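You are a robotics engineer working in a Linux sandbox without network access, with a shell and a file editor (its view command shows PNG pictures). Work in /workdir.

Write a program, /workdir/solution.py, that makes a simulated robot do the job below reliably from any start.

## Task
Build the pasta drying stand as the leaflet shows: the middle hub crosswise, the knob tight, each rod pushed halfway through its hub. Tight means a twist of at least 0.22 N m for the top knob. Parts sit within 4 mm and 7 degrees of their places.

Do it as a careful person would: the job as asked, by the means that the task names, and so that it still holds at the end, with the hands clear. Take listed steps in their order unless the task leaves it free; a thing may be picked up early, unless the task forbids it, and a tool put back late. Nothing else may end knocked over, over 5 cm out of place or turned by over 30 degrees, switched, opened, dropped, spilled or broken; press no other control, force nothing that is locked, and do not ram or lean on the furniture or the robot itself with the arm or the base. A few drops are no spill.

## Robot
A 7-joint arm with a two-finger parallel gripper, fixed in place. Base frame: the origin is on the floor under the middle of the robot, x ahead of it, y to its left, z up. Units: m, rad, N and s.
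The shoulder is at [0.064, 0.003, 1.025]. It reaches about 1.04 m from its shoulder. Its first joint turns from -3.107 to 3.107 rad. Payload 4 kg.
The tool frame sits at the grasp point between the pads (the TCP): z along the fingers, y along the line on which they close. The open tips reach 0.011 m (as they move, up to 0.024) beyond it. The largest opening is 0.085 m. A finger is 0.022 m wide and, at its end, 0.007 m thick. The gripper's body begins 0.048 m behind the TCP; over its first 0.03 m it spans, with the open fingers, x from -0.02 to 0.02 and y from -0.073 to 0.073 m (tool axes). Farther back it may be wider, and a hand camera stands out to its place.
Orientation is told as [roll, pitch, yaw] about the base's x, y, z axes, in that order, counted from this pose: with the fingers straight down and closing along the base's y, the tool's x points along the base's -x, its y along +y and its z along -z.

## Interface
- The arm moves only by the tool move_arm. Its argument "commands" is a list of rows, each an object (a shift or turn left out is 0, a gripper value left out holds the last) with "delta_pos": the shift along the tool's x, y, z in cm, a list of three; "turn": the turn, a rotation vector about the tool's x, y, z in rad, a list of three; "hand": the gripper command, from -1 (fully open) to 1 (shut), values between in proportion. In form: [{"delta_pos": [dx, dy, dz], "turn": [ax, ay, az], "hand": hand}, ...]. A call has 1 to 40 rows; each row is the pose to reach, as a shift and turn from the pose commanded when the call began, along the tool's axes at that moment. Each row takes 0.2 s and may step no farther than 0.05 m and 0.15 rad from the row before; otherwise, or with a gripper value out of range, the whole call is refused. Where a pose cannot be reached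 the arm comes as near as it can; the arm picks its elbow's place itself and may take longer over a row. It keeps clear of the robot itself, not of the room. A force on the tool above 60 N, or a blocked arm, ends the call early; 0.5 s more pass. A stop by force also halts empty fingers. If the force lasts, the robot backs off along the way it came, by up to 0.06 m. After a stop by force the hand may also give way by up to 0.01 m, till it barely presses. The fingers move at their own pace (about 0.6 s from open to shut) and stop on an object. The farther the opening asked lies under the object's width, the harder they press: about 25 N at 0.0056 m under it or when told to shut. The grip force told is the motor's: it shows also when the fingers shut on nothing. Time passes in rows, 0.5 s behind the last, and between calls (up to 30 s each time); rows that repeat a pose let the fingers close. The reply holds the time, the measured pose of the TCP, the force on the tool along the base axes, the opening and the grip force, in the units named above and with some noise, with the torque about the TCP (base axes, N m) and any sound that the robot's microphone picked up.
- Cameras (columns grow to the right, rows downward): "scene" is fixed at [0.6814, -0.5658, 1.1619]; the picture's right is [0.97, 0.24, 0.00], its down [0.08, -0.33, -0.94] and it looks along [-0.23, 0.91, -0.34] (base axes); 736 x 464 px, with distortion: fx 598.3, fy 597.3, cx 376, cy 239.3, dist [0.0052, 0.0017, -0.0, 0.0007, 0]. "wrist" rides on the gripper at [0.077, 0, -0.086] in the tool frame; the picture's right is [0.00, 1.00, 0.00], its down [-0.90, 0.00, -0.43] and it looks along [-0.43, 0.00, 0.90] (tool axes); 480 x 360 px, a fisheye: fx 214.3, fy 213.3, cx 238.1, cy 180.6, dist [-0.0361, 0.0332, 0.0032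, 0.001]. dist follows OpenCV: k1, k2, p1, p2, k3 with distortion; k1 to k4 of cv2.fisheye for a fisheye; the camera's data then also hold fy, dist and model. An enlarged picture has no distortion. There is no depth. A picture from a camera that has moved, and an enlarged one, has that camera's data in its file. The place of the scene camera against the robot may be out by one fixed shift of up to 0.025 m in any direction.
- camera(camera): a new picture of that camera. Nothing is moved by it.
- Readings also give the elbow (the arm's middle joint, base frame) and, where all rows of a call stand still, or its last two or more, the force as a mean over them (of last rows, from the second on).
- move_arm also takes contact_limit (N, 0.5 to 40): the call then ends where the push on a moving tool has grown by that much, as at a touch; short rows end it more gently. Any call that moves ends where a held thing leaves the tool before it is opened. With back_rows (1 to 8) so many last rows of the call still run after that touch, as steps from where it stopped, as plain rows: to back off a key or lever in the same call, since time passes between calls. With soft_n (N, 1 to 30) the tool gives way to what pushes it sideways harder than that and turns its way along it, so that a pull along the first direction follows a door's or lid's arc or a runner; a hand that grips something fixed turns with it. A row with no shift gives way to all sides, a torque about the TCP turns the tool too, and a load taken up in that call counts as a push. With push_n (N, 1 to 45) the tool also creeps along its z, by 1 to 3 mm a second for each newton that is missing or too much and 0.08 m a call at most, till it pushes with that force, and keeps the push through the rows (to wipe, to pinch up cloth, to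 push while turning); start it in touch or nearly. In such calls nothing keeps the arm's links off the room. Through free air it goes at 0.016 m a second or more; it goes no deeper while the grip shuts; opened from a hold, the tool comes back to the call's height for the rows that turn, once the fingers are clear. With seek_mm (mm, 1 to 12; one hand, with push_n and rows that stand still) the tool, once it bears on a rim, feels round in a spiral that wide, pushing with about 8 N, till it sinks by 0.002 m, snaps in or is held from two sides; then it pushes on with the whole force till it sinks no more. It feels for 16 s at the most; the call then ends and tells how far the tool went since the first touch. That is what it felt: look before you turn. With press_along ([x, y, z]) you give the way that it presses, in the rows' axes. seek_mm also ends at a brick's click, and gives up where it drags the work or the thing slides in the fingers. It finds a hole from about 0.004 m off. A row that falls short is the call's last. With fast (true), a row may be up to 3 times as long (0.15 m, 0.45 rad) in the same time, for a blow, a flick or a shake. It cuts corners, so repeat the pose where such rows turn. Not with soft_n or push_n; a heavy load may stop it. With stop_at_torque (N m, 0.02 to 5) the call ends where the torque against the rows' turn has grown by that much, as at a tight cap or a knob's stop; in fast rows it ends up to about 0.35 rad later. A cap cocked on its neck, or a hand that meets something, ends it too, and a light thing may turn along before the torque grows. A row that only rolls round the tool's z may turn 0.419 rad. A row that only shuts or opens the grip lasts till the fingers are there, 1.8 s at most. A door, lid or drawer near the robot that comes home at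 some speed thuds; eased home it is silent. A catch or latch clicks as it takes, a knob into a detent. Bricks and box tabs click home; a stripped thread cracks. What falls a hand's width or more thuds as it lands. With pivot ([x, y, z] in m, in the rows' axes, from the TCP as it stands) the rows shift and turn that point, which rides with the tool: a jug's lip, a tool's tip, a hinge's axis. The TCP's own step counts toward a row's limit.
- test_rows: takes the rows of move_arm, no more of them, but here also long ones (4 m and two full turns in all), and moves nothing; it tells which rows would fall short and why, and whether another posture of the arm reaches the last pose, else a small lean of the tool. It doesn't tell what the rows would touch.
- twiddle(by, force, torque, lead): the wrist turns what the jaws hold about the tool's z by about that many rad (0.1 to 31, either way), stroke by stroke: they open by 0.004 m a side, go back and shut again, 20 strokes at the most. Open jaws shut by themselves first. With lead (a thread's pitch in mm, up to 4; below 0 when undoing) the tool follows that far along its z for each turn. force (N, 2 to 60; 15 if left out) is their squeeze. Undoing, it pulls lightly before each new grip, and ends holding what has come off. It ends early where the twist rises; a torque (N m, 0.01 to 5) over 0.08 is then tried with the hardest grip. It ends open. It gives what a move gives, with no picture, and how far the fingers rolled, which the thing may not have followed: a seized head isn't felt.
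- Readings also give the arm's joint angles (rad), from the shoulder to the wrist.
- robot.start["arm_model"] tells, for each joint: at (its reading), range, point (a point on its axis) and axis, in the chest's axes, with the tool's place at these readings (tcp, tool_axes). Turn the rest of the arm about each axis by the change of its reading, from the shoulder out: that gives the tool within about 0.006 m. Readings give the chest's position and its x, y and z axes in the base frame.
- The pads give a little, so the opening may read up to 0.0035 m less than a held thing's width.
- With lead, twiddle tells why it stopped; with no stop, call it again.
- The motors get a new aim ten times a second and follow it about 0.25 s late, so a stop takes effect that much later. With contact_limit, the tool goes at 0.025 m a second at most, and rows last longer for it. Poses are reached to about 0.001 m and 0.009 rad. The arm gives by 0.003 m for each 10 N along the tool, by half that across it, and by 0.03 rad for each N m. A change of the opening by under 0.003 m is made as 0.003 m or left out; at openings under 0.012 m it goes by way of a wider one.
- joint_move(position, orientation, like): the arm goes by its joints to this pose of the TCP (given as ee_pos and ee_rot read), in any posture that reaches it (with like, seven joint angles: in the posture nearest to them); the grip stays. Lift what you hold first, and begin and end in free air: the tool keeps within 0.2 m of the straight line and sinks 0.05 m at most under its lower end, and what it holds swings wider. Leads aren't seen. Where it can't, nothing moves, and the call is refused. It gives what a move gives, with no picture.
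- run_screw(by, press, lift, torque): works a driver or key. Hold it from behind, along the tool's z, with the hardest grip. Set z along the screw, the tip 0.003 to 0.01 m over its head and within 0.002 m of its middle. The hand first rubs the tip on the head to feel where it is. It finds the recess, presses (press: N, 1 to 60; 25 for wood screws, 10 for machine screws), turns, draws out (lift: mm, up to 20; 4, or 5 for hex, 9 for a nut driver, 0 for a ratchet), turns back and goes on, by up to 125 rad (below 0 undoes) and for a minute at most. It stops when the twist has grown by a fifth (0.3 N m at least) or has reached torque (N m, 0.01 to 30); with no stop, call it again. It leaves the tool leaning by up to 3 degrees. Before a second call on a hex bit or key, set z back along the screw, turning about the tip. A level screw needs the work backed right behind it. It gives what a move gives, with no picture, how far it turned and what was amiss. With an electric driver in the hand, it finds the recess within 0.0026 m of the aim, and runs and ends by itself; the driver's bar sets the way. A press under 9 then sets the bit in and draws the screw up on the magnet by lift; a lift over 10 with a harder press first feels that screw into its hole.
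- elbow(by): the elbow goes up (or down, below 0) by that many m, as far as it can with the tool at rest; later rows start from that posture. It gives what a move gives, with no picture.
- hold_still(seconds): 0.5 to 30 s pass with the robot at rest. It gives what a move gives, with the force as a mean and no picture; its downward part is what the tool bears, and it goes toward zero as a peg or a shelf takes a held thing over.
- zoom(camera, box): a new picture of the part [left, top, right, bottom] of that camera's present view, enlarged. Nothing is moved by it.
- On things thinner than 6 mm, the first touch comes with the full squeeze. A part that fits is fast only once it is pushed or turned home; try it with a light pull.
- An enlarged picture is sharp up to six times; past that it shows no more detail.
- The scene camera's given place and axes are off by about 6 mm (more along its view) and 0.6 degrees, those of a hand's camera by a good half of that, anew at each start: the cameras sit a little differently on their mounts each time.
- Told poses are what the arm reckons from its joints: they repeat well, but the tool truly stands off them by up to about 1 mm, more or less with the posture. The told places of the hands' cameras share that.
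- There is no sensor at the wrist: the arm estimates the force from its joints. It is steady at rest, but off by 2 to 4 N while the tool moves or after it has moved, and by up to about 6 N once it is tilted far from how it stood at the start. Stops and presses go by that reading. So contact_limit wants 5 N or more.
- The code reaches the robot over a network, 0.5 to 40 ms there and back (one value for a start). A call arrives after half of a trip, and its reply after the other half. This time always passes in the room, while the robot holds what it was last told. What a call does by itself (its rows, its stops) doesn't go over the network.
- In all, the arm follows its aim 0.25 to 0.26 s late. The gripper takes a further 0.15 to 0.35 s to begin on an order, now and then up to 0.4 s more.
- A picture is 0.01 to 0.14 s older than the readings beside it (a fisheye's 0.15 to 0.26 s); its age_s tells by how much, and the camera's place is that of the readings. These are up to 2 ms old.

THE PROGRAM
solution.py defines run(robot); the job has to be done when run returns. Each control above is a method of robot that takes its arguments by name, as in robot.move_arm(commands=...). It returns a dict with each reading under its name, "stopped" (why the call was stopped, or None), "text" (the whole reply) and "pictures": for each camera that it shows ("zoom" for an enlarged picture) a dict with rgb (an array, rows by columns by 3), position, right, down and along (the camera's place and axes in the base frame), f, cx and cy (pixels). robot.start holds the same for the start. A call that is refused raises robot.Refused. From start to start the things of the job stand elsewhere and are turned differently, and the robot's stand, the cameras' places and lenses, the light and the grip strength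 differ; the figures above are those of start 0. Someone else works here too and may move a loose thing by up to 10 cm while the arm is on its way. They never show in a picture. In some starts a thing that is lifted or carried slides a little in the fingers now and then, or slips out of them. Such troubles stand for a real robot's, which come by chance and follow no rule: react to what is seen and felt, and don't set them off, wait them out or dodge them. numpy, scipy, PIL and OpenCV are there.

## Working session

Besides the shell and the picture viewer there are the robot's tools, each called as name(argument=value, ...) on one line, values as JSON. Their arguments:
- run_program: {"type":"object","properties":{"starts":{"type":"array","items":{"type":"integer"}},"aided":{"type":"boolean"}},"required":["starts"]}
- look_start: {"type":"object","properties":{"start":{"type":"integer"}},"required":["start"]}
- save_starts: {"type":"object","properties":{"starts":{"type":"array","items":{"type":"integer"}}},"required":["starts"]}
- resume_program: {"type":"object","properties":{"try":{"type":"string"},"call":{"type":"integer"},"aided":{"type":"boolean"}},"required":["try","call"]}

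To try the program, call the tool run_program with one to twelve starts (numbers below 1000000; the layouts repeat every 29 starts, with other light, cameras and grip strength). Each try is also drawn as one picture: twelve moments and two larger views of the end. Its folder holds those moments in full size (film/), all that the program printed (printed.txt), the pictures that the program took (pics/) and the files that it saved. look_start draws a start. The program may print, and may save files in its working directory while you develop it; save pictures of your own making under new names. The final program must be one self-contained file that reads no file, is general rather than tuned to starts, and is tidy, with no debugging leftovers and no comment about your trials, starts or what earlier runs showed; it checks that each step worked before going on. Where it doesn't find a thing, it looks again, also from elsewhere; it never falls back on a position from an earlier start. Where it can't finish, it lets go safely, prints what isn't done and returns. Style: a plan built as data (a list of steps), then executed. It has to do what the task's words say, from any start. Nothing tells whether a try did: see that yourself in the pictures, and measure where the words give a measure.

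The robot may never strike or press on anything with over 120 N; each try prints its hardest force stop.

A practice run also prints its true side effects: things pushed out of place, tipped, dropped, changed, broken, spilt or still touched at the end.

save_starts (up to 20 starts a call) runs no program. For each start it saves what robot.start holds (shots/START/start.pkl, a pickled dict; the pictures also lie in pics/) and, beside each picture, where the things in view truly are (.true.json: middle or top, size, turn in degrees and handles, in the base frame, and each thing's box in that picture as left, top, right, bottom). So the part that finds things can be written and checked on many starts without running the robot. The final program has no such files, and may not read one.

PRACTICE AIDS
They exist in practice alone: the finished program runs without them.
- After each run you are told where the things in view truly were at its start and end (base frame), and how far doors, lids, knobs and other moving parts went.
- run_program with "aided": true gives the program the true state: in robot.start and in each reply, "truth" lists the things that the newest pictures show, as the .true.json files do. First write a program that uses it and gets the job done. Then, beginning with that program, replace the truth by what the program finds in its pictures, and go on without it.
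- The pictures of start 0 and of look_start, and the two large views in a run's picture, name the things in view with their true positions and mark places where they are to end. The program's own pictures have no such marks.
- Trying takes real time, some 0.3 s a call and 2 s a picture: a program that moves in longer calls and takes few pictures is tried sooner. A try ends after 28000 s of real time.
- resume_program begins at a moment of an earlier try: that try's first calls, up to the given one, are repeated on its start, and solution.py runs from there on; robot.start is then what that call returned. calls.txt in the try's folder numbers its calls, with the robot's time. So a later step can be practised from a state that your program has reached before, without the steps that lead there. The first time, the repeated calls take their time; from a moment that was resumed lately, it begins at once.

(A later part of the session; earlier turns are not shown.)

View /workdir/tmp/m.png

```bash
cd /workdir && cat build.sh && wc -l src/* && cat src/a_head.py src/b_geom.py src/c_shapes.py
```

```text
#!/bin/bash
# ./build.sh [dev] [extra python]
cd /workdir; cat src/[a-z]_*.py > solution.py
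if [ "$1" = dev ]; then
  echo "_TRACED = 'find_stand_again scan search calibrate look_again measure_end measure_depth find_in_hole measure_hold measure_stand set_down is_seated knob_gap start_rod stroke push_rod is_centred release fetch'.split()" >> solution.py
  cat dev/trace.py >> solution.py; echo "$2" >> solution.py
fi
python3 -m py_compile solution.py && wc -l solution.py
   16 src/a_head.py
   87 src/b_geom.py
  168 src/c_shapes.py
  116 src/d_arm.py
  191 src/e_vision.py
  163 src/f_find.py
  222 src/g_room.py
  251 src/h_scout.py
  173 src/i_hand.py
  384 src/j_job.py
 1771 total
"""Builds the pasta drying stand as its leaflet shows.

PLAN lists the steps, and Job carries them out. Every thing is found in the hand camera's
pictures by fitting its outline, and every step is checked before the next one begins.

A tool pose is [x, y, z, heading, roll, lean]: the hand's camera side faces the heading, and a
positive lean tips the fingers that way. Frames are 4 x 4 matrices. Units: m, rad, N.
"""
import itertools
from collections import namedtuple
from functools import partial

import cv2
import numpy as np
from scipy.spatial.transform import Rotation


# ---------------------------------------------------------------- geometry

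X, Y, Z = np.eye(3)
QUARTER = np.pi / 2
FINGERS_DOWN = np.diag([1.0, -1.0, -1.0])
READING_ZERO = np.diag([-1.0, 1.0, -1.0])


def frame(position=(0, 0, 0), turn=(0, 0, 0)):
    """The frame at a position; turn is a rotation vector or a matrix."""
    result = np.eye(4)
    result[:3, :3] = turn if np.ndim(turn) == 2 else Rotation.from_rotvec(turn).as_matrix()
    result[:3, 3] = position
    return result


def inverse(place):
    return frame(-place[:3, :3].T @ place[:3, 3], place[:3, :3].T)


def placed(place, points):
    return np.asarray(points) @ place[:3, :3].T + place[:3, 3]


def nudged(place, change, axes):
    """A place, shifted along the axes and turned about them at its own origin."""
    turn = Rotation.from_rotvec(axes @ change[3:]).as_matrix()
    return frame(place[:3, 3] + axes @ change[:3], turn @ place[:3, :3])


def turn_of(place):
    return Rotation.from_matrix(place[:3, :3]).as_rotvec()


def norm(vectors):
    return np.linalg.norm(vectors, axis=-1)


def unit(vectors):
    return vectors / np.maximum(norm(vectors), 1e-12)[..., None]


def wrap(angle, period=2 * np.pi):
    return (angle + period / 2) % period - period / 2


def toward(heading):
    return np.array([np.cos(heading), np.sin(heading), 0.0])


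def heading_of(vector):
    return np.arctan2(vector[1], vector[0])


def tool_frame(poses):
    """The frame of one tool pose, or the frames of many."""
    poses = np.asarray(poses, float)
    frames = np.tile(np.eye(4), poses.shape[:-1] + (1, 1))
    turns = Rotation.from_euler("ZXY", poses[..., 3:] * [1, 1, -1])
    frames[..., :3, :3] = turns.as_matrix() @ FINGERS_DOWN
    frames[..., :3, 3] = poses[..., :3]
    return frames


def tool_pose(place):
    angles = Rotation.from_matrix(place[:3, :3] @ FINGERS_DOWN).as_euler("ZXY")
    return np.r_[place[:3, 3], angles * [1, 1, -1]]


def shifted(pose, shift):
    return pose + np.r_[shift, 0, 0, 0]


def backed(pose, distance):
    """The pose, drawn back along its fingers."""
    return shifted(pose, -distance * tool_frame(pose)[:3, 2])


def along_path(poses, step, turn=0.12):
    """Poses along straight legs, no farther apart than step (m) and turn (rad)."""
    result = [poses[0]]
    for begin, end in zip(poses, poses[1:]):
        count = max(norm(end[:3] - begin[:3]) / step, np.abs(end[3:] - begin[3:]).sum() / turn)
        result.extend(np.linspace(begin, end, int(count) + 2)[1:])
    return np.array(result)


# ---------------------------------------------------------------- shapes

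def circle(radius, z=0.0, count=48):
    angles = np.linspace(0, 2 * np.pi, count, endpoint=False)
    radius = radius / np.cos(np.pi / count) ** 0.5
    return np.c_[radius * np.cos(angles), radius * np.sin(angles), np.full(count, z)]


def square(side, z):
    return np.array([[1, 1, 0], [-1, 1, 0], [-1, -1, 0], [1, -1, 0]]) * side / 2 + z * Z


def both_faces(loop, normal):
    """A mark on one face, and its mirror image on the opposite face."""
    return [(loop, normal), (loop * (1 - 2 * np.abs(normal)), -normal)]


def creases(size):
    """The edges of a block, each as a mark on two faces."""
    half, marks = np.array(size) / 2 - 0.0002, []
    for one, other in itertools.combinations([X, Y, Z, -X, -Y, -Z], 2):
        if one @ other == 0:
            ends = one + other + np.outer([-0.9, 0.9], np.cross(one, other))
            marks.append((ends * half, np.array([one, other])))
    return marks


class Solid:
    """The convex hull of points, grown by a fillet. Marks are loops drawn on its faces."""

    def __init__(self, points, fillet=0.0, marks=(), colour=None, is_round=False):
        self.points, self.fillet, self.marks = np.array(points, float), fillet, marks
        self.colour, self.is_round = colour, is_round
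        low, high = self.points.min(0), self.points.max(0)
        self.middle, self.half = (low + high) / 2, (high - low) / 2

    def distance(self, points):
        """The signed distance from its bounding box, or cylinder if it is round."""
        offset = np.abs(points - self.middle)
        if self.is_round:
            beyond = np.stack([norm(offset[..., :2]), offset[..., 2]], -1) - self.half[1:]
        else:
            beyond = offset - self.half
        return norm(np.maximum(beyond, 0)) + np.minimum(beyond.max(-1), 0) - self.fillet

    def rim(self, eye):
        """The loop of points that bounds it as seen from the eye."""
        rays = self.points - eye
        axis = unit(unit(rays).mean(0))
        right = unit(np.cross(axis, np.eye(3)[np.argmin(np.abs(axis))]))
        flat = rays @ np.c_[right, np.cross(axis, right)] / np.maximum(rays @ axis, 1e-3)[:, None]
        return self.points[cv2.convexHull(flat.astype(np.float32), returnPoints=False)[:, 0]]

    def hides(self, points, eye, margin):
        rim = self.rim(eye)
        outward = unit(np.cross(np.roll(rim, -1, 0) - rim, rim - eye))
        sight = unit(points - eye)
        inside = (sight @ outward.T).max(1) * norm(self.middle - eye) < self.fillet + margin
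        return inside & (self.distance(points - 1e-4 * sight) < self.distance(points))


def block(size, middle=(0, 0, 0), fillet=0.0, **looks):
    corners = np.array(list(itertools.product((-1, 1), repeat=3)))
    return Solid(corners * (np.array(size) / 2 - fillet) + middle, fillet, **looks)


def turned(profile, **looks):
    """A solid about the z axis, from pairs of height and radius."""
    return Solid(np.vstack([circle(radius, z) for z, radius in profile]), is_round=True, **looks)


class Thing:
    """One of the SHAPES at a place."""

    def __init__(self, kind, place):
        self.kind, self.place, self.solids = kind, place, SHAPES[kind]

    @property
    def position(self):
        return self.place[:3, 3]

    @property
    def axis(self):
        return self.place[:3, 2]

    @property
    def corners(self):
        return placed(self.place, np.vstack([solid.points for solid in self.solids]))

    def moved(self, shift=(0, 0, 0), turn=(0, 0, 0)):
        """A copy, shifted and turned about its own origin."""
        return Thing(self.kind, nudged(self.place, np.r_[shift, turn], np.eye(3)))

    def spins(self):
        """Copies at all headings within a quarter turn."""
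        return [self.moved(turn=yaw * Z) for yaw in np.arange(6) * QUARTER / 6]

    def distance(self, points):
        local = placed(inverse(self.place), points)
        return np.min([solid.distance(local) for solid in self.solids], axis=0)

    def hides(self, points, eye, margin=0.001):
        local = inverse(self.place)
        return np.any([solid.hides(placed(local, points), placed(local, eye), margin)
                       for solid in self.solids], axis=0)


SIZE = {"collar": np.array([0.026, 0.026, 0.036]), "hub": np.array([0.066, 0.040, 0.028]),
        "knob": np.array([0.038, 0.038, 0.034]), "rod": np.array([0.010, 0.010, 0.280])}
BOARD = np.array([0.78, 0.31, 0.012])
BORE = 0.015
RACK_HEIGHT = 0.019
DISC_TOP, SOCKET_TOP, POST_TOP, STUD_TOP = 0.019, 0.070, 0.261, 0.276
HOLE_OFFSET = 0.020
ROD_HOLES = [mark for x in (-HOLE_OFFSET, HOLE_OFFSET) for mark in both_faces(
    circle(0.0057)[:, [0, 2, 1]] + [x, SIZE["hub"][1] / 2, 0], Y)]
SHAPES = {
    "foot": [turned([(0.002, 0.080), (DISC_TOP, 0.080)], colour="pale"),
             turned([(0.020, 0.0298), (0.024, 0.0298), (SOCKET_TOP, 0.016)]),
             block((0.014, 0.014, POST_TOP - SOCKET_TOP), (0, 0, (POST_TOP + SOCKET_TOP) / 2),
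                   0.0007, marks=[(square(0.0138, POST_TOP), Z)]),
             turned([(POST_TOP, 0.0039), (STUD_TOP - 0.001, 0.0039), (STUD_TOP, 0.0032)])],
    "board": [block(BOARD, (0, 0, -BOARD[2] / 2), colour="dark")],
    "table": [block((3, 3, 0.1), (0, 0, -0.05 - BOARD[2]))],
    "rails": [block((0.022, 0.05, 0.016), (0.009, 0, z)) for z in (-0.085, 0.085)],
    "robot": [turned([(-0.3, 0.075), (0.06, 0.075)])],
    "leaflet": [block((0.42, 0.002, 0.297), (0, 0, 0.1485), colour="pale")],
    "collar": [block(SIZE["collar"], fillet=0.0007, colour="pale",
                     marks=both_faces(square(BORE, SIZE["collar"][2] / 2), Z) + creases(SIZE["collar"]))],
    "hub": [block(SIZE["hub"], fillet=0.0007, colour="red",
                  marks=both_faces(square(BORE, SIZE["hub"][2] / 2), Z) + ROD_HOLES + creases(SIZE["hub"]))],
    "knob": [turned([(-0.010, 0.012), (-0.005, 0.0188), (0.009, 0.0188), (0.012, 0.0168),
                     (0.015, 0.011), (0.017, 0.005)], colour="red"),
             turned([(-0.017, 0.012), (-0.010, 0.012)], colour="red")],
    "rod": [turned([(-0.14, 0.003), (-0.136, 0.005), (0.136, 0.005), (0.14, 0.003)])],
}


def hand_balls(width):
    """Balls that fill the hand at an opening: middles in the tool frame, and radii."""
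    tip = 0.024 - 0.057 * (1 - np.sqrt(1 - (width / 0.114 - 0.09) ** 2))
    face = width / 2
    finger = [(x, face + 0.0035, tip - back, 0.0036)
              for x in (-0.008, 0, 0.008) for back in (0.003, 0.009, 0.015)]
    knuckle, joint = np.array([face + 0.0235, tip - 0.051]), np.array([0.058, -0.063 - 0.28 * width])
    for x in (-0.005, 0.005):
        finger += [(x, face + 0.0065, tip - back, 0.0066) for back in (0.024, 0.034)]
        finger += [(2 * x, face + 0.012, tip - 0.044, 0.009)]
        finger += [(x, *at, 0.009) for at in np.linspace(knuckle, joint, 4)]
    palm = [(x, y, z, 0.013) for x in (-0.009, 0.009) for y in (0, 0.018, 0.036)
            for z in (-0.061, -0.08)]
    box = [(-0.047, 0.008, z, 0.013) for z in (-0.085, -0.103)]
    cameras = [(0.081, 0.004, -0.096, 0.021), (0.055, 0.004, -0.115, 0.018)]
    cameras += [(0.072, y, -0.148, 0.018) for y in (0.01, 0.032)]
    half = np.array(finger + palm + box + cameras)
    wrist = [(0, 0, z, 0.041 if z > -0.14 else 0.05) for z in np.linspace(-0.115, -0.31, 7)]
    balls = np.r_[half, half * [1, -1, 1, 1], wrist]
    return balls[:, :3], balls[:, 3]


def part_balls(kind):
    """Balls that fill a part: middles in its own frame, and radii."""
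    radius = min(SIZE[kind].min() / 2, 0.007)
    spans = [np.linspace(-half, half, int(np.ceil(half / radius)) + 1) for half in SIZE[kind] / 2 - radius]
    middles = np.array(list(itertools.product(*spans)))
    return middles, np.full(len(middles), radius)
```

```bash
cd /workdir && cat src/d_arm.py src/e_vision.py
```

```text
# ---------------------------------------------------------------- the arm

class Arm:
    """Moves the tool along poses and keeps the newest readings."""

    def __init__(self, robot):
        self.robot = robot
        start, model = robot.start, robot.start["arm_model"]
        points = np.array(model["point"]) + start["chest position"]
        self.shoulder = np.r_[points[0, :2], points[1, 2]]
        self.upper, self.fore = norm(points[3] - points[1]), norm(points[5] - points[3])
        self.hand = norm(np.add(model["tcp"], start["chest position"]) - points[5])
        self.read(start)

    def read(self, reply):
        turn = Rotation.from_euler("xyz", reply["ee_rot"]).as_matrix() @ READING_ZERO
        self.place = frame(reply["ee_pos"], turn)
        self.width = reply["grip_width"]
        self.joints = np.array(reply["joint angles"])
        self.drift = abs(self.joints[2])
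        self.pose = tool_pose(self.place)
        wound = self.azimuth(self.pose) + self.joints[6]
        self.pose[3] = wound + wrap(self.pose[3] - wound)
        self.stopped, self.at_rest = reply["stopped"], False
        return reply

    def azimuth(self, position):
        return heading_of(position[:2] - self.shoulder[:2])

    def unwound(self, pose):
        """The same pose, its heading within half a turn of the way that the arm points."""
        azimuth = self.azimuth(pose)
        return np.r_[pose[:3], azimuth + wrap(pose[3] - azimuth), pose[4:]]

    def posture(self, frames):
        """Joint angles, elbows and wrists for tool frames, with the elbow on top."""
        wrist = frames[:, :3, 3] - self.hand * frames[:, :3, 2]
        span = wrist - self.shoulder
        azimuth = np.arctan2(span[:, 1], span[:, 0])
        cosine = (norm(span) ** 2 - self.upper ** 2 - self.fore ** 2) / (2 * self.upper * self.fore)
        bend = np.arccos(np.clip(cosine, -1, 1))
        rise = np.arctan2(norm(span[:, :2]), span[:, 2]) - np.arctan2(
            self.fore * np.sin(bend), self.upper + self.fore * np.cos(bend))
        forearm = Rotation.from_euler("ZY", np.c_[azimuth, rise + bend]).as_matrix()
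        rest = forearm.transpose(0, 2, 1) @ frames[:, :3, :3]
        joints = np.c_[azimuth, rise, 0 * rise, bend, -np.arctan2(rest[:, 1, 2], rest[:, 0, 2]),
                       np.arccos(np.clip(rest[:, 2, 2], -1, 1)),
                       wrap(np.pi - np.arctan2(rest[:, 2, 1], -rest[:, 2, 0]))]
        elbow = self.shoulder + self.upper * Rotation.from_euler("ZY", joints[:, :2]).apply(Z)
        return joints, elbow, wrist

    def ease(self, poses):
        """How far (rad) the joints stay inside their comfortable ranges; below 0 is outside."""
        joints, _, wrist = self.posture(tool_frame(np.atleast_2d(poses)))
        return np.min([joints[:, 3] - 0.2, 2.45 - joints[:, 3], 2 * (joints[:, 5] - 0.18),
                       1.97 - joints[:, 5], 2.5 - np.abs(joints[:, 6]),
                       4 * (norm((wrist - self.shoulder)[:, :2]) - 0.1)], axis=0)

    def rows(self, frames, **options):
        """Passes through tool frames; tells whether the arm got through without a stop."""
        for first in range(0, len(frames), 40):
            origin = inverse(self.place if first == 0 else frames[first - 1])
            steps = [origin @ place for place in frames[first:first + 40]]
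            commands = [{"delta_pos": (100 * step[:3, 3]).tolist(), "turn": turn_of(step).tolist()}
                        for step in steps]
            self.read(self.robot.move_arm(commands=commands, **options))
            if self.stopped:
                return False
        return True

    def follow(self, poses, step=0.04, **options):
        """Goes along straight legs from here, slowing down at the end."""
        path = along_path([self.pose, *poses], step)
        path = np.r_[path[1:-1], [0.4 * path[-2] + 0.6 * path[-1], path[-1]]]
        return self.rows(tool_frame(path), **options)

    def shift(self, vector, step=0.04, **options):
        return self.follow([shifted(self.pose, vector)], step, **options)

    def aim(self, point, target):
        """Shifts the tool till a point that rides with it lies on a target."""
        for gain in (1, 0.7, 0.7, 0.5):
            miss = target - placed(self.place, point)
            if norm(miss) > 0.0004:
                self.shift(gain * miss)

    def effort(self, pose):
        """A measure of how far away a pose is."""
        return 2 * norm(pose[:3] - self.pose[:3]) + 0.15 * np.abs(pose[3:] - self.pose[3:]).sum()

    def pose_of(self, place):
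        return self.unwound(tool_pose(place))

    def open_to(self, width):
        """Sets the opening; 0 shuts the fingers with their full force."""
        hand = float(np.clip(1 - 2 * width / 0.085, -1, 1))
        self.read(self.robot.move_arm(commands=[{"hand": hand}]))

    def rest(self):
        if not self.at_rest:
            self.read(self.robot.hold_still(seconds=0.5))
            self.at_rest = True

    def swing(self, pose):
        """Goes by the joints to a pose, with the elbow on top; tells whether there is a way."""
        place = tool_frame(pose)
        angles = Rotation.from_matrix(place[:3, :3] @ READING_ZERO).as_euler("xyz")
        like = self.posture(place[None])[0][0]
        try:
            self.read(self.robot.joint_move(position=pose[:3].tolist(),
                                            orientation=angles.tolist(), like=like.tolist()))
        except self.robot.Refused:
            return False
        return True


# ---------------------------------------------------------------- fitting shapes to pictures

class Lens:
    """Maps points in a camera's own frame to pixels, and pixels back to rays."""

    def __init__(self, picture):
        self.size = np.array(picture["rgb"].shape[1::-1])
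        self.focal = np.array([picture["f"], picture.get("fy", picture["f"])])
        self.centre = np.array([picture["cx"], picture["cy"]])
        self.angles = np.linspace(0, 1.45, 2000)
        self.radii = np.tan(self.angles)
        if picture.get("model") == "fisheye":
            self.radii = self.angles * np.polyval([*picture["dist"][::-1], 1], self.angles ** 2)

    def pixels(self, points):
        angle = np.arctan2(norm(points[..., :2]), points[..., 2])
        radius = np.interp(angle, self.angles, self.radii)
        return unit(points[..., :2]) * radius[..., None] * self.focal + self.centre

    def rays(self, pixels):
        flat = (pixels - self.centre) / self.focal
        angle = np.interp(norm(flat), self.radii, self.angles)[..., None]
        return np.concatenate([unit(flat) * np.sin(angle), np.cos(angle)], -1)


def sample(image, pixels):
    """The image's values at a two-dimensional array of pixels."""
    return cv2.remap(image, pixels.astype(np.float32), None, cv2.INTER_LINEAR,
                     borderMode=cv2.BORDER_REPLICATE)


def blur(image, sigma):
    return cv2.GaussianBlur(image, (0, 0), sigma)


class View:
    """A picture of the hand camera, with the tool's place and opening when it was taken."""

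    def __init__(self, picture, tool, mount, width):
        self.lens, self.tool, self.mount, self.width = Lens(picture), tool, mount, width
        self.rgb = blur(picture["rgb"].astype(np.float32), 0.7)
        red, green, blue = np.log(blur(self.rgb, 0.7) + 8).transpose(2, 0, 1)
        self.tints = {"red": red - green - 0.6 * np.abs(green - blue),
                      "pale": 1.3 * green + 0.5 * blue - 1.5 * red,
                      "wood": green + 0.8 * (red - blue), "light": green, "dark": -green}

    @property
    def place(self):
        return self.tool @ self.mount

    @property
    def eye(self):
        return self.place[:3, 3]

    def pixels(self, points):
        return self.lens.pixels(placed(inverse(self.place), points))

    def on_level(self, pixels, height):
        """The points at a height that these pixels show."""
        rays = self.lens.rays(pixels) @ self.place[:3, :3].T
        return self.eye + rays * (height - self.eye[2]) / np.minimum(rays[..., 2:], -0.05)

    def shows(self, points, others=()):
        """Which points lie in the picture, and behind neither the hand nor other things."""
        pixels = self.pixels(points)
        seen = ((pixels > 2) & (pixels < self.lens.size - 3)).all(-1)
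        seen &= (placed(inverse(self.place), points)[:, 2] > 0.35 * norm(points - self.eye))
        middles, radii = hand_balls(self.width)
        ahead = norm(middles - self.mount[:3, 3]) > 0.045
        middles, radii = placed(self.tool, middles[ahead]) - self.eye, radii[ahead]
        depth = np.clip(unit(points - self.eye) @ middles.T, 0, norm(points - self.eye)[:, None])
        reached = unit(points - self.eye) @ middles.T
        miss = norm(middles) ** 2 - 2 * depth * reached + depth ** 2
        seen &= (miss > (radii + 0.001) ** 2).all(1)
        for other in others:
            seen &= ~other.hides(points, self.eye)
        return seen


def trace(loop, eye, spacing):
    """Evenly spaced points on a loop as the eye sees it, and its normals there."""
    ends = np.roll(loop, -1, 0)
    lengths = norm(np.cross(ends - loop, unit(loop + ends - 2 * eye))) / norm((loop + ends) / 2 - eye)
    marks = np.r_[0, np.cumsum(lengths)]
    at = np.arange(spacing / 2, marks[-1 if len(loop) > 2 else 1], spacing)
    leg = np.searchsorted(marks, at) - 1
    share = ((at - marks[leg]) / lengths[leg])[:, None]
    points = loop[leg] + share * (ends - loop)[leg]
    return points, unit(np.cross((ends - loop)[leg], points - eye))


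class Outline:
    """Points on the edges of a thing that a view should show. Marks count less than rims."""

    def __init__(self, thing, view, others=(), spacing=5):
        eye = placed(inverse(thing.place), view.eye)
        points, normals, colours, worths = [], [], [], []
        for solid in thing.solids:
            loops = [(solid.rim(eye), solid.fillet, solid.colour, 1.0)]
            loops += [(loop, 0, None, 0.5) for loop, faces in solid.marks
                      if np.min(faces @ unit(eye - loop[0])) > 0.25]
            for loop, fillet, colour, worth in loops:
                at, normal = trace(loop, eye, spacing / view.lens.focal[0])
                free = np.ones(len(at), bool)
                for other in thing.solids:
                    if other is not solid:
                        free &= ~other.hides(at, eye, 0.0005)
                points.append((at + fillet * normal)[free])
                normals.append(normal[free])
                colours += [colour] * free.sum()
                worths += [worth] * free.sum()
        points, normals = np.vstack(points), np.vstack(normals)
        seen = view.shows(placed(thing.place, points), others)
        self.view, self.points, self.worths = view, points[seen], np.array(worths)[seen]
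        self.colours = np.array(colours, object)[seen]
        self.scale = view.lens.focal[0] / np.median(norm(self.points - eye)) if seen.any() else 0
        self.pixels = view.pixels(placed(thing.place, self.points))
        beside = view.pixels(placed(thing.place, self.points + 1e-4 * normals[seen]))
        self.normals = unit(beside - self.pixels)

    def match(self, reach):
        """Finds the likeliest edge across each point, within reach (pixels)."""
        steps = np.arange(-int(2 * reach) - 3, int(2 * reach) + 4)
        across = self.pixels[:, None] + steps[:, None] * self.normals[:, None]
        aside = (self.normals @ [[0, 1.5], [-1.5, 0]])[:, None]
        strips = [sample(self.view.rgb, across + side * aside) for side in (-1, 0, 1)]
        colours = np.mean(strips, axis=0)
        strength = np.maximum(norm(np.gradient(colours, axis=1)) - norm(strips[2] - strips[0]) / 3, 0)
        appeal = np.sqrt(strength) * np.exp(-0.5 * (steps / reach) ** 2)
        for colour in set(self.colours) - {None}:
            mine = self.colours == colour
            tint = sample(self.view.tints[colour], across[mine])
            drop = np.roll(tint, 2, 1) - np.roll(tint, -2, 1)
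            appeal[mine] *= np.clip(drop / 0.2, 0.25, 1)
        peaks = (strength >= np.roll(strength, 1, 1)) & (strength > np.roll(strength, -1, 1))
        best = 2 + np.argmax((appeal * peaks)[:, 2:-2], axis=1)
        before, top, after = (strength[np.arange(len(best)), best + step] for step in (-1, 0, 1))
        shift = np.clip(0.5 * (before - after) / np.minimum(before - 2 * top + after, -1e-6), -1, 1)
        self.offsets = steps[best] + shift
        self.weights = self.worths * np.clip((top - 1.5) / 4, 0, 1)
        return self

    def misses(self, place, mount):
        pixels = self.view.lens.pixels(placed(inverse(self.view.tool @ mount) @ place, self.points))
        return np.sum((pixels - self.pixels) * self.normals, axis=1) - self.offsets


def fit(thing, views, spread, others=(), axes=np.eye(3), reach=0.004, mount_spread=np.zeros(6)):
    """Moves a thing till its outline lies on the edges in the views; tells how much of it does.

    spread tells how far it may shift along the axes and turn about them. With mount_spread,
    the camera's place on the hand is adjusted too.
    """
    spread = np.r_[spread, mount_spread]
    free = np.flatnonzero(spread)
    first, mount, change = thing.place, views[0].mount, np.zeros(12)

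    def places(change):
        return nudged(first, change[:6], axes), nudged(mount, change[6:], np.eye(3))

    for narrowing in (1, 0.7, 0.5, 0.3, 0.15, 0.08, 0, 0):
        outlines = [Outline(thing, view, others) for view in views]
        outlines = [outline for outline in outlines if len(outline.points) > 10]
        if not outlines:
            return 0.0
        windows = []
        for outline in outlines:
            least = max(2, 0.0005 * outline.scale)
            window = np.clip(narrowing * reach * outline.scale, least, 40)
            windows.append(np.full(len(outline.match(window).points), window))
        trust = np.concatenate([outline.weights for outline in outlines])

        def misses(change):
            return np.concatenate([outline.misses(*places(change)) for outline in outlines])

        miss = misses(change)
        slopes = np.transpose([(misses(change + 1e-3 * spread * np.eye(12)[i]) - miss) / 1e-3
                               for i in free])
        step, tolerance = np.zeros(len(free)), np.concatenate(windows) / 2
        for _ in range(6):
            weights = trust / (1 + ((miss + slopes @ step) / tolerance) ** 2) ** 2 / (10 * tolerance ** 2)
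            step = np.linalg.solve(slopes.T * weights @ slopes + np.eye(len(free)),
                                   -slopes.T * weights @ miss - change[free] / spread[free])
        change[free] += step * spread[free]
        thing.place, new_mount = places(change)
        for view in views:
            view.mount = new_mount
    agreement = trust * np.exp(-0.5 * (misses(change) / (1.5 * tolerance)) ** 2)
    return float(agreement.sum() / max(sum(outline.worths.sum() for outline in outlines), 40))
```

```bash
cd /workdir && cat src/f_find.py src/g_room.py
```

```text
# ---------------------------------------------------------------- searching pictures

def edge_field(image, sigma):
    """The image's slope, scaled so that every clear edge has nearly unit length."""
    slope = np.stack(np.gradient(blur(image, sigma))[::-1], -1)
    return slope / (norm(slope) + 0.06 / sigma)[..., None]


def grid(span, step, axes=(X, Y)):
    """Shifts on a square grid along two axes."""
    steps = np.arange(-round(span / step), round(span / step) + 1) * step
    return np.array(list(itertools.product(steps, steps))) @ axes


def likeliest(guesses, view, shifts, others=(), count=3):
    """The few guesses that match the view best, each moved by its best shift."""
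    step = norm(shifts[1] - shifts[0]) * view.lens.focal[0] / norm(guesses[0].position - view.eye)
    sigma = max(1.0, 0.6 * step)
    fields, ranked = {}, []
    for guess in guesses:
        colour = guess.solids[0].colour
        outline = Outline(guess, view, others, spacing=max(5, 2 * sigma))
        mine = outline.colours == colour
        if mine.sum() < 12:
            continue
        if colour not in fields:
            fields[colour] = edge_field(view.tints[colour], sigma)
        pixels = view.pixels(placed(guess.place, outline.points[mine]) + shifts[:, None])
        inward = -np.sum(sample(fields[colour], pixels) * outline.normals[mine], axis=-1)
        inward *= ((pixels > 0) & (pixels < view.lens.size)).all(-1)
        scores = np.mean(np.maximum(inward, 0) ** 3, axis=1)
        ranked.append((scores.max(), guess.moved(shifts[scores.argmax()])))
    return [thing for _, thing in sorted(ranked, key=lambda pair: -pair[0])[:count]]


def best_fit(guesses, view, spread, others=(), **options):
    """Fits every guess; gives the best one and its score."""
    scores = [fit(guess, [view], spread, others, **options) for guess in guesses]
    return (guesses[int(np.argmax(scores))], max(scores)) if guesses else (None, 0.0)


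class Map:
    """What a view shows of one level, as seen from straight above."""

    def __init__(self, view, height, cell, others=()):
        steps = np.arange(-1.2, 1.2, cell / (view.eye[2] - height)) * (view.eye[2] - height)
        x, y = np.meshgrid(steps + view.eye[0], steps + view.eye[1])
        self.points = np.dstack([x, y, np.full_like(x, height)])
        beyond = view.eye + 1.5 * (self.points[1::3, 1::3] - view.eye)
        seen = view.shows(beyond.reshape(-1, 3), others).reshape(beyond.shape[:2])
        seen = cv2.resize(seen.astype(np.float32), x.shape, interpolation=cv2.INTER_NEAREST)
        self.seen = cv2.erode(seen, np.ones((5, 5), np.uint8))
        pixels = view.pixels(self.points)
        self.tints = {name: sample(tint, pixels) for name, tint in view.tints.items()}


def peaks(scores, apart, least):
    """The indices of the local maxima above least, the highest first."""
    highest = cv2.dilate(scores, np.ones((2 * apart + 1,) * 2, np.uint8))
    found = np.argwhere((scores >= highest) & (scores > least))
    return [tuple(at) for at in sorted(found, key=lambda at: -scores[tuple(at)])]


def spot_feet(view):
    """Guesses at the foot: pale discs, whose size tells how far below they are."""
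    depth, cell = 0.5, 0.003
    above = Map(view, view.eye[2] - depth, cell)
    field = edge_field(above.tints["pale"], 1.2) * above.seen[..., None]
    radii, scores = np.arange(16, 45), []
    for radius in radii:
        offsets = np.dstack(np.meshgrid(*[np.arange(-radius - 1, radius + 2)] * 2))
        ring = np.maximum(1 - np.abs(norm(offsets) - radius), 0)
        kernel = -unit(offsets) * (ring / ring.sum())[..., None]
        scores.append(sum(cv2.filter2D(field[..., i], -1, kernel[..., i]) for i in (0, 1)))
    guesses = []
    for at in peaks(np.max(scores, axis=0), 10, 0.4)[:3]:
        scale = SHAPES["foot"][0].half[0] / (cell * radii[np.argmax(scores, axis=0)[at]])
        guesses.append(Thing("foot", frame(view.eye + scale * (above.points[at] - view.eye) - DISC_TOP * Z)))
    return guesses


def spot_leaflet(view, foot):
    """The leaflet that stands near the foot and faces the camera, and its score."""
    guesses = [Thing("leaflet", frame(foot.position + 0.25 * toward(heading) - 0.0065 * Z,
                                      (heading - QUARTER) * Z) @ frame(turn=-0.523 * X))
               for heading in np.arange(0, 2 * np.pi, 0.1)]
    guesses = [guess for guess in guesses if guess.place[:3, 1] @ (view.eye - guess.position) < 0]
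    return best_fit(likeliest(guesses, view, grid(0.24, 0.012), [foot]), view,
                    [0.03, 0.03, 0.002, 0, 0, 0.1], [foot], reach=0.02)


def spot_board(view, foot, others):
    """The board that the foot stands on, and its score."""
    guesses = [Thing("board", frame(foot.position + along * toward(heading), heading * Z))
               for heading in np.arange(0, np.pi, 0.05) for along in (-0.2, 0, 0.2)]
    return best_fit(likeliest(guesses, view, grid(0.12, 0.012), others), view,
                    [0.03, 0.03, 0, 0, 0, 0.1], others, reach=0.02)


def spot_blobs(view, colour, height, others):
    """Places where something of a part's size stands out by its colour, the clearest first."""
    above = Map(view, height, 0.003, others)
    tint = above.tints[colour] + (0.6 * above.tints["light"] if colour == "pale" else 0)
    level = blur(tint * above.seen, 2.5) / (blur(above.seen, 2.5) + 1e-3)
    ring = [np.roll(np.where(above.seen, level, np.nan), at, (0, 1))
            for at in np.round(circle(13, count=12)[:, :2]).astype(int)]
    ring = np.sort(ring, axis=0)
    rank = (0.7 * np.isfinite(ring).sum(0)).astype(int)
    scores = np.nan_to_num(level - np.take_along_axis(ring, rank[None], 0)[0]) * above.seen
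    return [above.points[at] for at in peaks(blur(scores.astype(np.float32), 1.5), 5, 0.1)]


def resting(kind, position, height):
    """Every way in which a part can rest at a position on a top of that height."""
    ways = {"collar": [(0 * X, QUARTER), (QUARTER * X, np.pi)],
            "hub": [(0 * X, np.pi), (QUARTER * X, np.pi), (QUARTER * Y, np.pi)],
            "knob": [(0 * X, 0.1), (np.pi * X, 0.1), (QUARTER * X, 2 * np.pi)]}[kind]
    for tip, period in ways:
        lift = np.abs(frame(turn=tip)[2, :3]) @ SIZE[kind] / 2
        for heading in np.arange(0, period, np.pi / 16):
            yield Thing(kind, frame([*position[:2], height + lift], heading * Z) @ frame(turn=tip))


def identify(view, kinds, position, heights, others):
    """The part that rests near a position on one of these heights, and its score."""
    guesses = []
    for height in heights:
        seen_at = view.on_level(view.pixels(position), height + 0.022)
        guesses += likeliest([guess for kind in kinds for guess in resting(kind, seen_at, height)],
                             view, grid(0.03, 0.003), others)
    part, score = best_fit(guesses, view, [0.005, 0.005, 0.002, 0, 0, 0.15], others)
    if 0.3 < score < 0.8:
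        leaning = [guess.moved(0.005 * Z, 0.3 * toward(heading))
                   for guess in guesses for heading in np.arange(4) * QUARTER]
        other, better = best_fit(leaning, view, [0.01, 0.01, 0.01, 0.3, 0.3, 0.3], others, reach=0.006)
        if better > max(0.8, score + 0.1):
            part, score = other, better
    return part, score if part and view.shows(part.corners, others).mean() > 0.55 else 0.0


def spot_rods(view, height, others):
    """Guesses at rods: light stripes of a rod's size, the clearest first."""
    cell = 0.002
    above = Map(view, height, cell, others)
    size, length = above.seen.shape, round(SIZE["rod"][2] / cell)
    along = np.r_[np.full(10, -1.0), np.ones(length + 1), np.full(10, -1.0)][None] / length
    angles, scores = np.arange(0, 180, 1.5), []
    for angle in angles:
        turn = cv2.getRotationMatrix2D((size[0] / 2, size[1] / 2), angle, 1)
        light = cv2.blur(cv2.warpAffine(above.tints["wood"], turn, size), (3, 3))
        ridge = light - np.maximum(np.roll(light, 4, 0), np.roll(light, -4, 0))
        ridge = ridge / (np.abs(ridge) + 0.1) * cv2.warpAffine(above.seen, turn, size)
        stripe = cv2.filter2D(np.maximum(ridge, 0), -1, along, borderType=cv2.BORDER_CONSTANT)
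        scores.append(cv2.warpAffine(stripe, turn, size, flags=cv2.WARP_INVERSE_MAP | cv2.INTER_LINEAR))
    guesses, best = [], np.argmax(scores, axis=0)
    for at in peaks(np.max(scores, axis=0), 4, 0.15):
        place = frame(above.points[at], np.radians(angles[best[at]]) * Z) @ frame(turn=QUARTER * Y)
        if all(other.distance(placed(place, np.outer([-0.07, 0, 0.07], Z))).mean() > 0.008
               for other in guesses):
            guesses.append(Thing("rod", place))
    return guesses


# ---------------------------------------------------------------- camera and room

HOVER = 0.055
COUNT = {"collar": 3, "hub": 3, "knob": 1, "rod": 6}
Grasp = namedtuple("Grasp", "cost part pose hold width opening")
Way = namedtuple("Way", "cost place poses")


class Trouble(Exception):
    """Something did not work out; the step can be tried again."""


class StandMoved(Trouble):
    def __str__(self):
        return "the stand is not where it was"


class Camera:
    """Takes pictures with the hand camera, once the arm is at rest."""

    def __init__(self, robot, arm):
        picture = robot.start["pictures"]["wrist"]
        axes = Rotation.from_matrix(np.c_[picture["right"], picture["down"], picture["along"]])
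        self.robot, self.arm, self.first, self.lens = robot, arm, picture, Lens(picture)
        self.mount = inverse(arm.place) @ frame(picture["position"], axes.as_matrix())

    def wide(self):
        self.arm.rest()
        picture = self.robot.camera(camera="wrist")["pictures"]["wrist"]
        return View(picture, self.arm.place, self.mount, self.arm.width)

    def close_up(self, points, margin):
        """An enlarged view of these points and a margin (m) around them."""
        self.arm.rest()
        local = placed(inverse(self.arm.place @ self.mount), np.atleast_2d(points))
        pixels, spare = self.lens.pixels(local), margin * self.lens.focal / norm(local)[:, None]
        low = np.clip((pixels - spare).min(0), 0, self.lens.size)
        high = np.clip((pixels + spare).max(0), 0, self.lens.size)
        half = int(np.clip((high - low).max() / 2, 36, self.lens.size.min() / 2))
        middle = np.clip((low + high) / 2, half, self.lens.size - half).astype(int)
        box = np.r_[middle - half, middle + half].tolist()
        picture = self.robot.zoom(camera="wrist", box=box)["pictures"]["zoom"]
        return View(picture, self.arm.place, self.mount, self.arm.width)

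    def shows(self, points, others=()):
        """Which of the points a picture from here would show."""
        return View(self.first, self.arm.place, self.mount, self.arm.width).shows(points, others)

    def rod_in_view(self, rod, others=()):
        """The points along a rod that a picture from here would show, or else its middle."""
        points = rod.position + np.outer(np.linspace(-0.14, 0.14, 29), rod.axis)
        seen = self.shows(points, others)
        return points[seen] if seen.any() else rod.position[None]

    def pose_for(self, target, distance, heading, lean, above=0.0):
        """The tool pose that shows a target at a distance, an angle above the picture's middle."""
        pose = np.array([0, 0, 0, heading, 0, lean])
        place = tool_frame(pose) @ self.mount
        sight = np.cos(above) * place[:3, 2] - np.sin(above) * place[:3, 1]
        return self.arm.unwound(shifted(pose, target - distance * sight - place[:3, 3]))


class Room:
    """Where everything is, and how the hand gets about between it."""

    def __init__(self, arm):
        self.arm = arm
        self.foot = self.board = self.leaflet = None
        self.tops = []                      # the board and the table
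        self.fixtures = [Thing("robot", frame(arm.shoulder))]
        self.loose, self.stack, self.rods = [], [], {}
        self.rack = []                      # where the rods lay at first
        self.held = self.hold = None        # the part in the hand, and its place in the tool frame

    @property
    def load(self):
        return self.held and (self.held.kind, self.hold)

    def in_sight(self, *but):
        """Everything that may hide something else."""
        if self.held:
            self.held.place = self.arm.place @ self.hold
        things = [self.foot, self.leaflet, self.held, *self.loose, *self.stack, *self.rods.values()]
        return [thing for thing in things if thing and thing not in but]

    def obstacles(self, *but):
        return self.in_sight(self.held, *but) + self.fixtures

    def missing(self, kind):
        """How many parts of a kind are nowhere known."""
        return COUNT[kind] - sum(thing.kind == kind for thing in self.in_sight())

    def forget(self, part):
        self.loose = [thing for thing in self.loose if thing is not part]
        self.rods = {hole: rod for hole, rod in self.rods.items() if rod is not part}

    def is_over_board(self, thing):
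        return (np.abs(placed(inverse(self.board.place), thing.position)[:2]) < BOARD[:2] / 2 - 0.012).all()

    def rest_heights(self, spot):
        """The heights of the tops that a part near a spot may rest on."""
        level, heights = self.foot.position[2], []
        if self.board.distance(spot * [1, 1, 0] + level * Z) < 0.03:
            heights.append(level)
        if (np.abs(placed(inverse(self.board.place), spot)[:2]) > BOARD[:2] / 2 - 0.04).any():
            heights.append(level - BOARD[2])
        if norm((spot - self.foot.position)[:2]) < 0.1:
            heights.append(level + DISC_TOP)
        if any(Thing("rod", slot).distance(spot) < 0.02 for slot in self.rack):
            heights.append(level + RACK_HEIGHT + SIZE["rod"][0] / 2)
        return heights

    def move_stand(self, place):
        """Notes that the foot, with all that it carries, is at a new place."""
        change = place @ inverse(self.foot.place)
        for thing in [self.foot, *self.stack, *self.rods.values()]:
            thing.place = change @ thing.place

    def clearance(self, poses, width, things, load=None):
        """The gap between things and the arm at each pose; load is a kind and its hold."""
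        frames = tool_frame(np.atleast_2d(poses))
        middles, radii = hand_balls(width)
        if load:
            load_middles, load_radii = part_balls(load[0])
            middles, radii = np.r_[middles, placed(load[1], load_middles)], np.r_[radii, load_radii]
        points = middles @ frames[:, :3, :3].transpose(0, 2, 1) + frames[:, None, :3, 3]
        _, elbow, wrist = self.arm.posture(frames)
        points = np.concatenate([points, np.linspace(wrist, elbow, 6, axis=1)], axis=1)
        radii = np.r_[radii, np.full(6, 0.055)]
        gaps = [(thing.distance(points) - radii).min(1) for thing in things]
        return np.min(gaps, axis=0) if gaps else np.full(len(frames), np.inf)

    def gap(self):
        """The room that there is now around the arm and what it holds."""
        return self.clearance(self.arm.pose, self.arm.width, self.obstacles() + self.tops, self.load)[0]

    def detours(self, start, goal):
        """Lists of poses to pass on the way, the shortest first."""
        top = self.foot.position[2] + STUD_TOP
        ways = [[]]
        for height in np.arange(min(start[2], goal[2]) + 0.02, top + 0.15, 0.035):
            first, last = (np.r_[pose[:2], max(pose[2], height), pose[3:]] for pose in (start, goal))
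            ways += [[first], [last], [first, last]]
            for heading, radius in itertools.product(np.arange(10) * np.pi / 5, (0.16, 0.24)):
                for share in (0, 0.5, 1):
                    turn = start[3:] + share * (goal[3:] - start[3:])
                    aside = np.r_[self.foot.position[:2] + radius * toward(heading)[:2], height, turn]
                    ways += [[aside], [first, aside, last]]
        return sorted(ways, key=lambda way: norm(np.diff([start, *way, goal], axis=0)[:, :3]).sum())

    def route(self, goal):
        """Poses that lead the hand, and what it holds, clear of everything to a goal."""
        start, things, load = self.arm.pose, self.obstacles() + self.tops, self.load
        ends = self.clearance([start, goal], self.arm.width, things, load)
        least_ease = min(0, *self.arm.ease([start, goal])) - 0.02
        for margin, way in itertools.product((0.02, 0.006), self.detours(start, goal)):
            for step, turn in ((0.08, 0.5), (0.012, 0.06)):
                path = along_path([start, *way, goal], step, turn)
                gone = norm(path[:, None, :3] - np.array([start, goal])[:, :3])
                needed = np.minimum(margin, (ends - 0.003 + 0.1 * gone).min(1))
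                if (self.arm.ease(path) < least_ease).any() or (
                        self.clearance(path, self.arm.width, things, load) < needed).any():
                    break
            else:
                return [*way, goal]
        raise Trouble("there is no clear way")

    def grasps(self, part, leans, depths, offsets=(0,), rolls=(0,)):
        """The free ways to take a part; the first lean, depth and offset are the best.

        The part's middle, or a point of a rod an offset from it along the hand's heading, comes
        to lie a depth beyond the TCP. In its hold, a rod points ahead, and a block points up.
        Rods near the foot cost less, as the rods in the stand will soon hang over them.
        """
        if part.kind in ("knob", "rod") and abs(part.axis[2]) > 0.9:
            sides = [(toward(heading), SIZE[part.kind][0]) for heading in np.arange(6) * np.pi / 6]
        elif part.kind in ("knob", "rod"):
            sides = [(unit(np.cross(part.axis, Z)), SIZE[part.kind][0])]
        else:
            sides = [side for side in zip(part.place[:3, :3].T, SIZE[part.kind]) if abs(side[0][2]) < 0.6]
        others = self.obstacles(part)
        later = 30 * norm(part.position - self.foot.position) * (part.kind == "rod")
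        for (across, width), sign in itertools.product(sides, (1, -1)):
            heading, slope = heading_of(sign * across) + QUARTER, -np.arcsin(sign * across[2])
            flip = part.axis @ {"rod": toward(heading), "knob": part.axis}.get(part.kind, Z) < 0
            place = part.place @ frame(turn=flip * np.pi * X)
            ahead = place[:3, 2] * (part.kind == "rod")
            for lean, offset, depth, roll in itertools.product(leans, offsets, depths, rolls):
                turn = np.array([0, 0, 0, heading, slope + roll, lean + np.arcsin(ahead[2])])
                pose = self.arm.unwound(backed(shifted(turn, part.position + offset * ahead), depth))
                floor = self.clearance(pose, width, self.tops)[0]
                if floor < (0.003 if depth < depths[-1] else 0.0008):
                    continue
                approach = along_path([backed(pose, HOVER), pose], 0.012)
                ease = self.arm.ease(approach).min()
                for spare in (0.018, 0.009) if ease > 0 else ():
                    opening = min(width + spare, 0.085)
                    room = self.clearance(approach, opening, others).min()
                    if room > 0.002:
                        cost = (2 * abs(lean - leans[0]) + 3 * abs(roll) + 40 * abs(depth - depths[0]) + 15 * width
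                                + 10 * abs(offset - offsets[0]) - 60 * min(room, spare / 2)
                                + 2 * max(0.2 - ease, 0) + self.arm.effort(pose) + later)
                        hold = inverse(tool_frame(pose)) @ place
                        yield Grasp(cost, part, pose, hold, width, opening)
                        break

    def strain(self, poses, grasp):
        """A cost for the joints and the hand coming near their bounds; infinite beyond them."""
        ease = self.arm.ease(poses).min()
        things = self.obstacles(grasp.part) + self.tops
        room = ease > 0 and self.clearance(poses, grasp.opening, things).min()
        return 2 * max(0.2 - ease, 0) + 30 * max(0.012 - room, 0) if room > 0.002 else np.inf

    def free_spots(self, but):
        """Points on the board with room around them, at several distances from the robot."""
        spots = grid(BOARD[0] / 2, 0.02)
        spots = placed(self.board.place, spots[(np.abs(spots[:, :2]) < BOARD[:2] / 2 - 0.04).all(1)])
        room = np.min([thing.distance(spots + 0.015 * Z) for thing in self.obstacles(but)], axis=0)
        far = norm((spots - self.arm.shoulder)[:, :2])
        return [spots[np.argmin(np.abs(far - wanted) - 2 * np.minimum(room, 0.09))]
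                for wanted in (0.48, 0.57, 0.66)]
```

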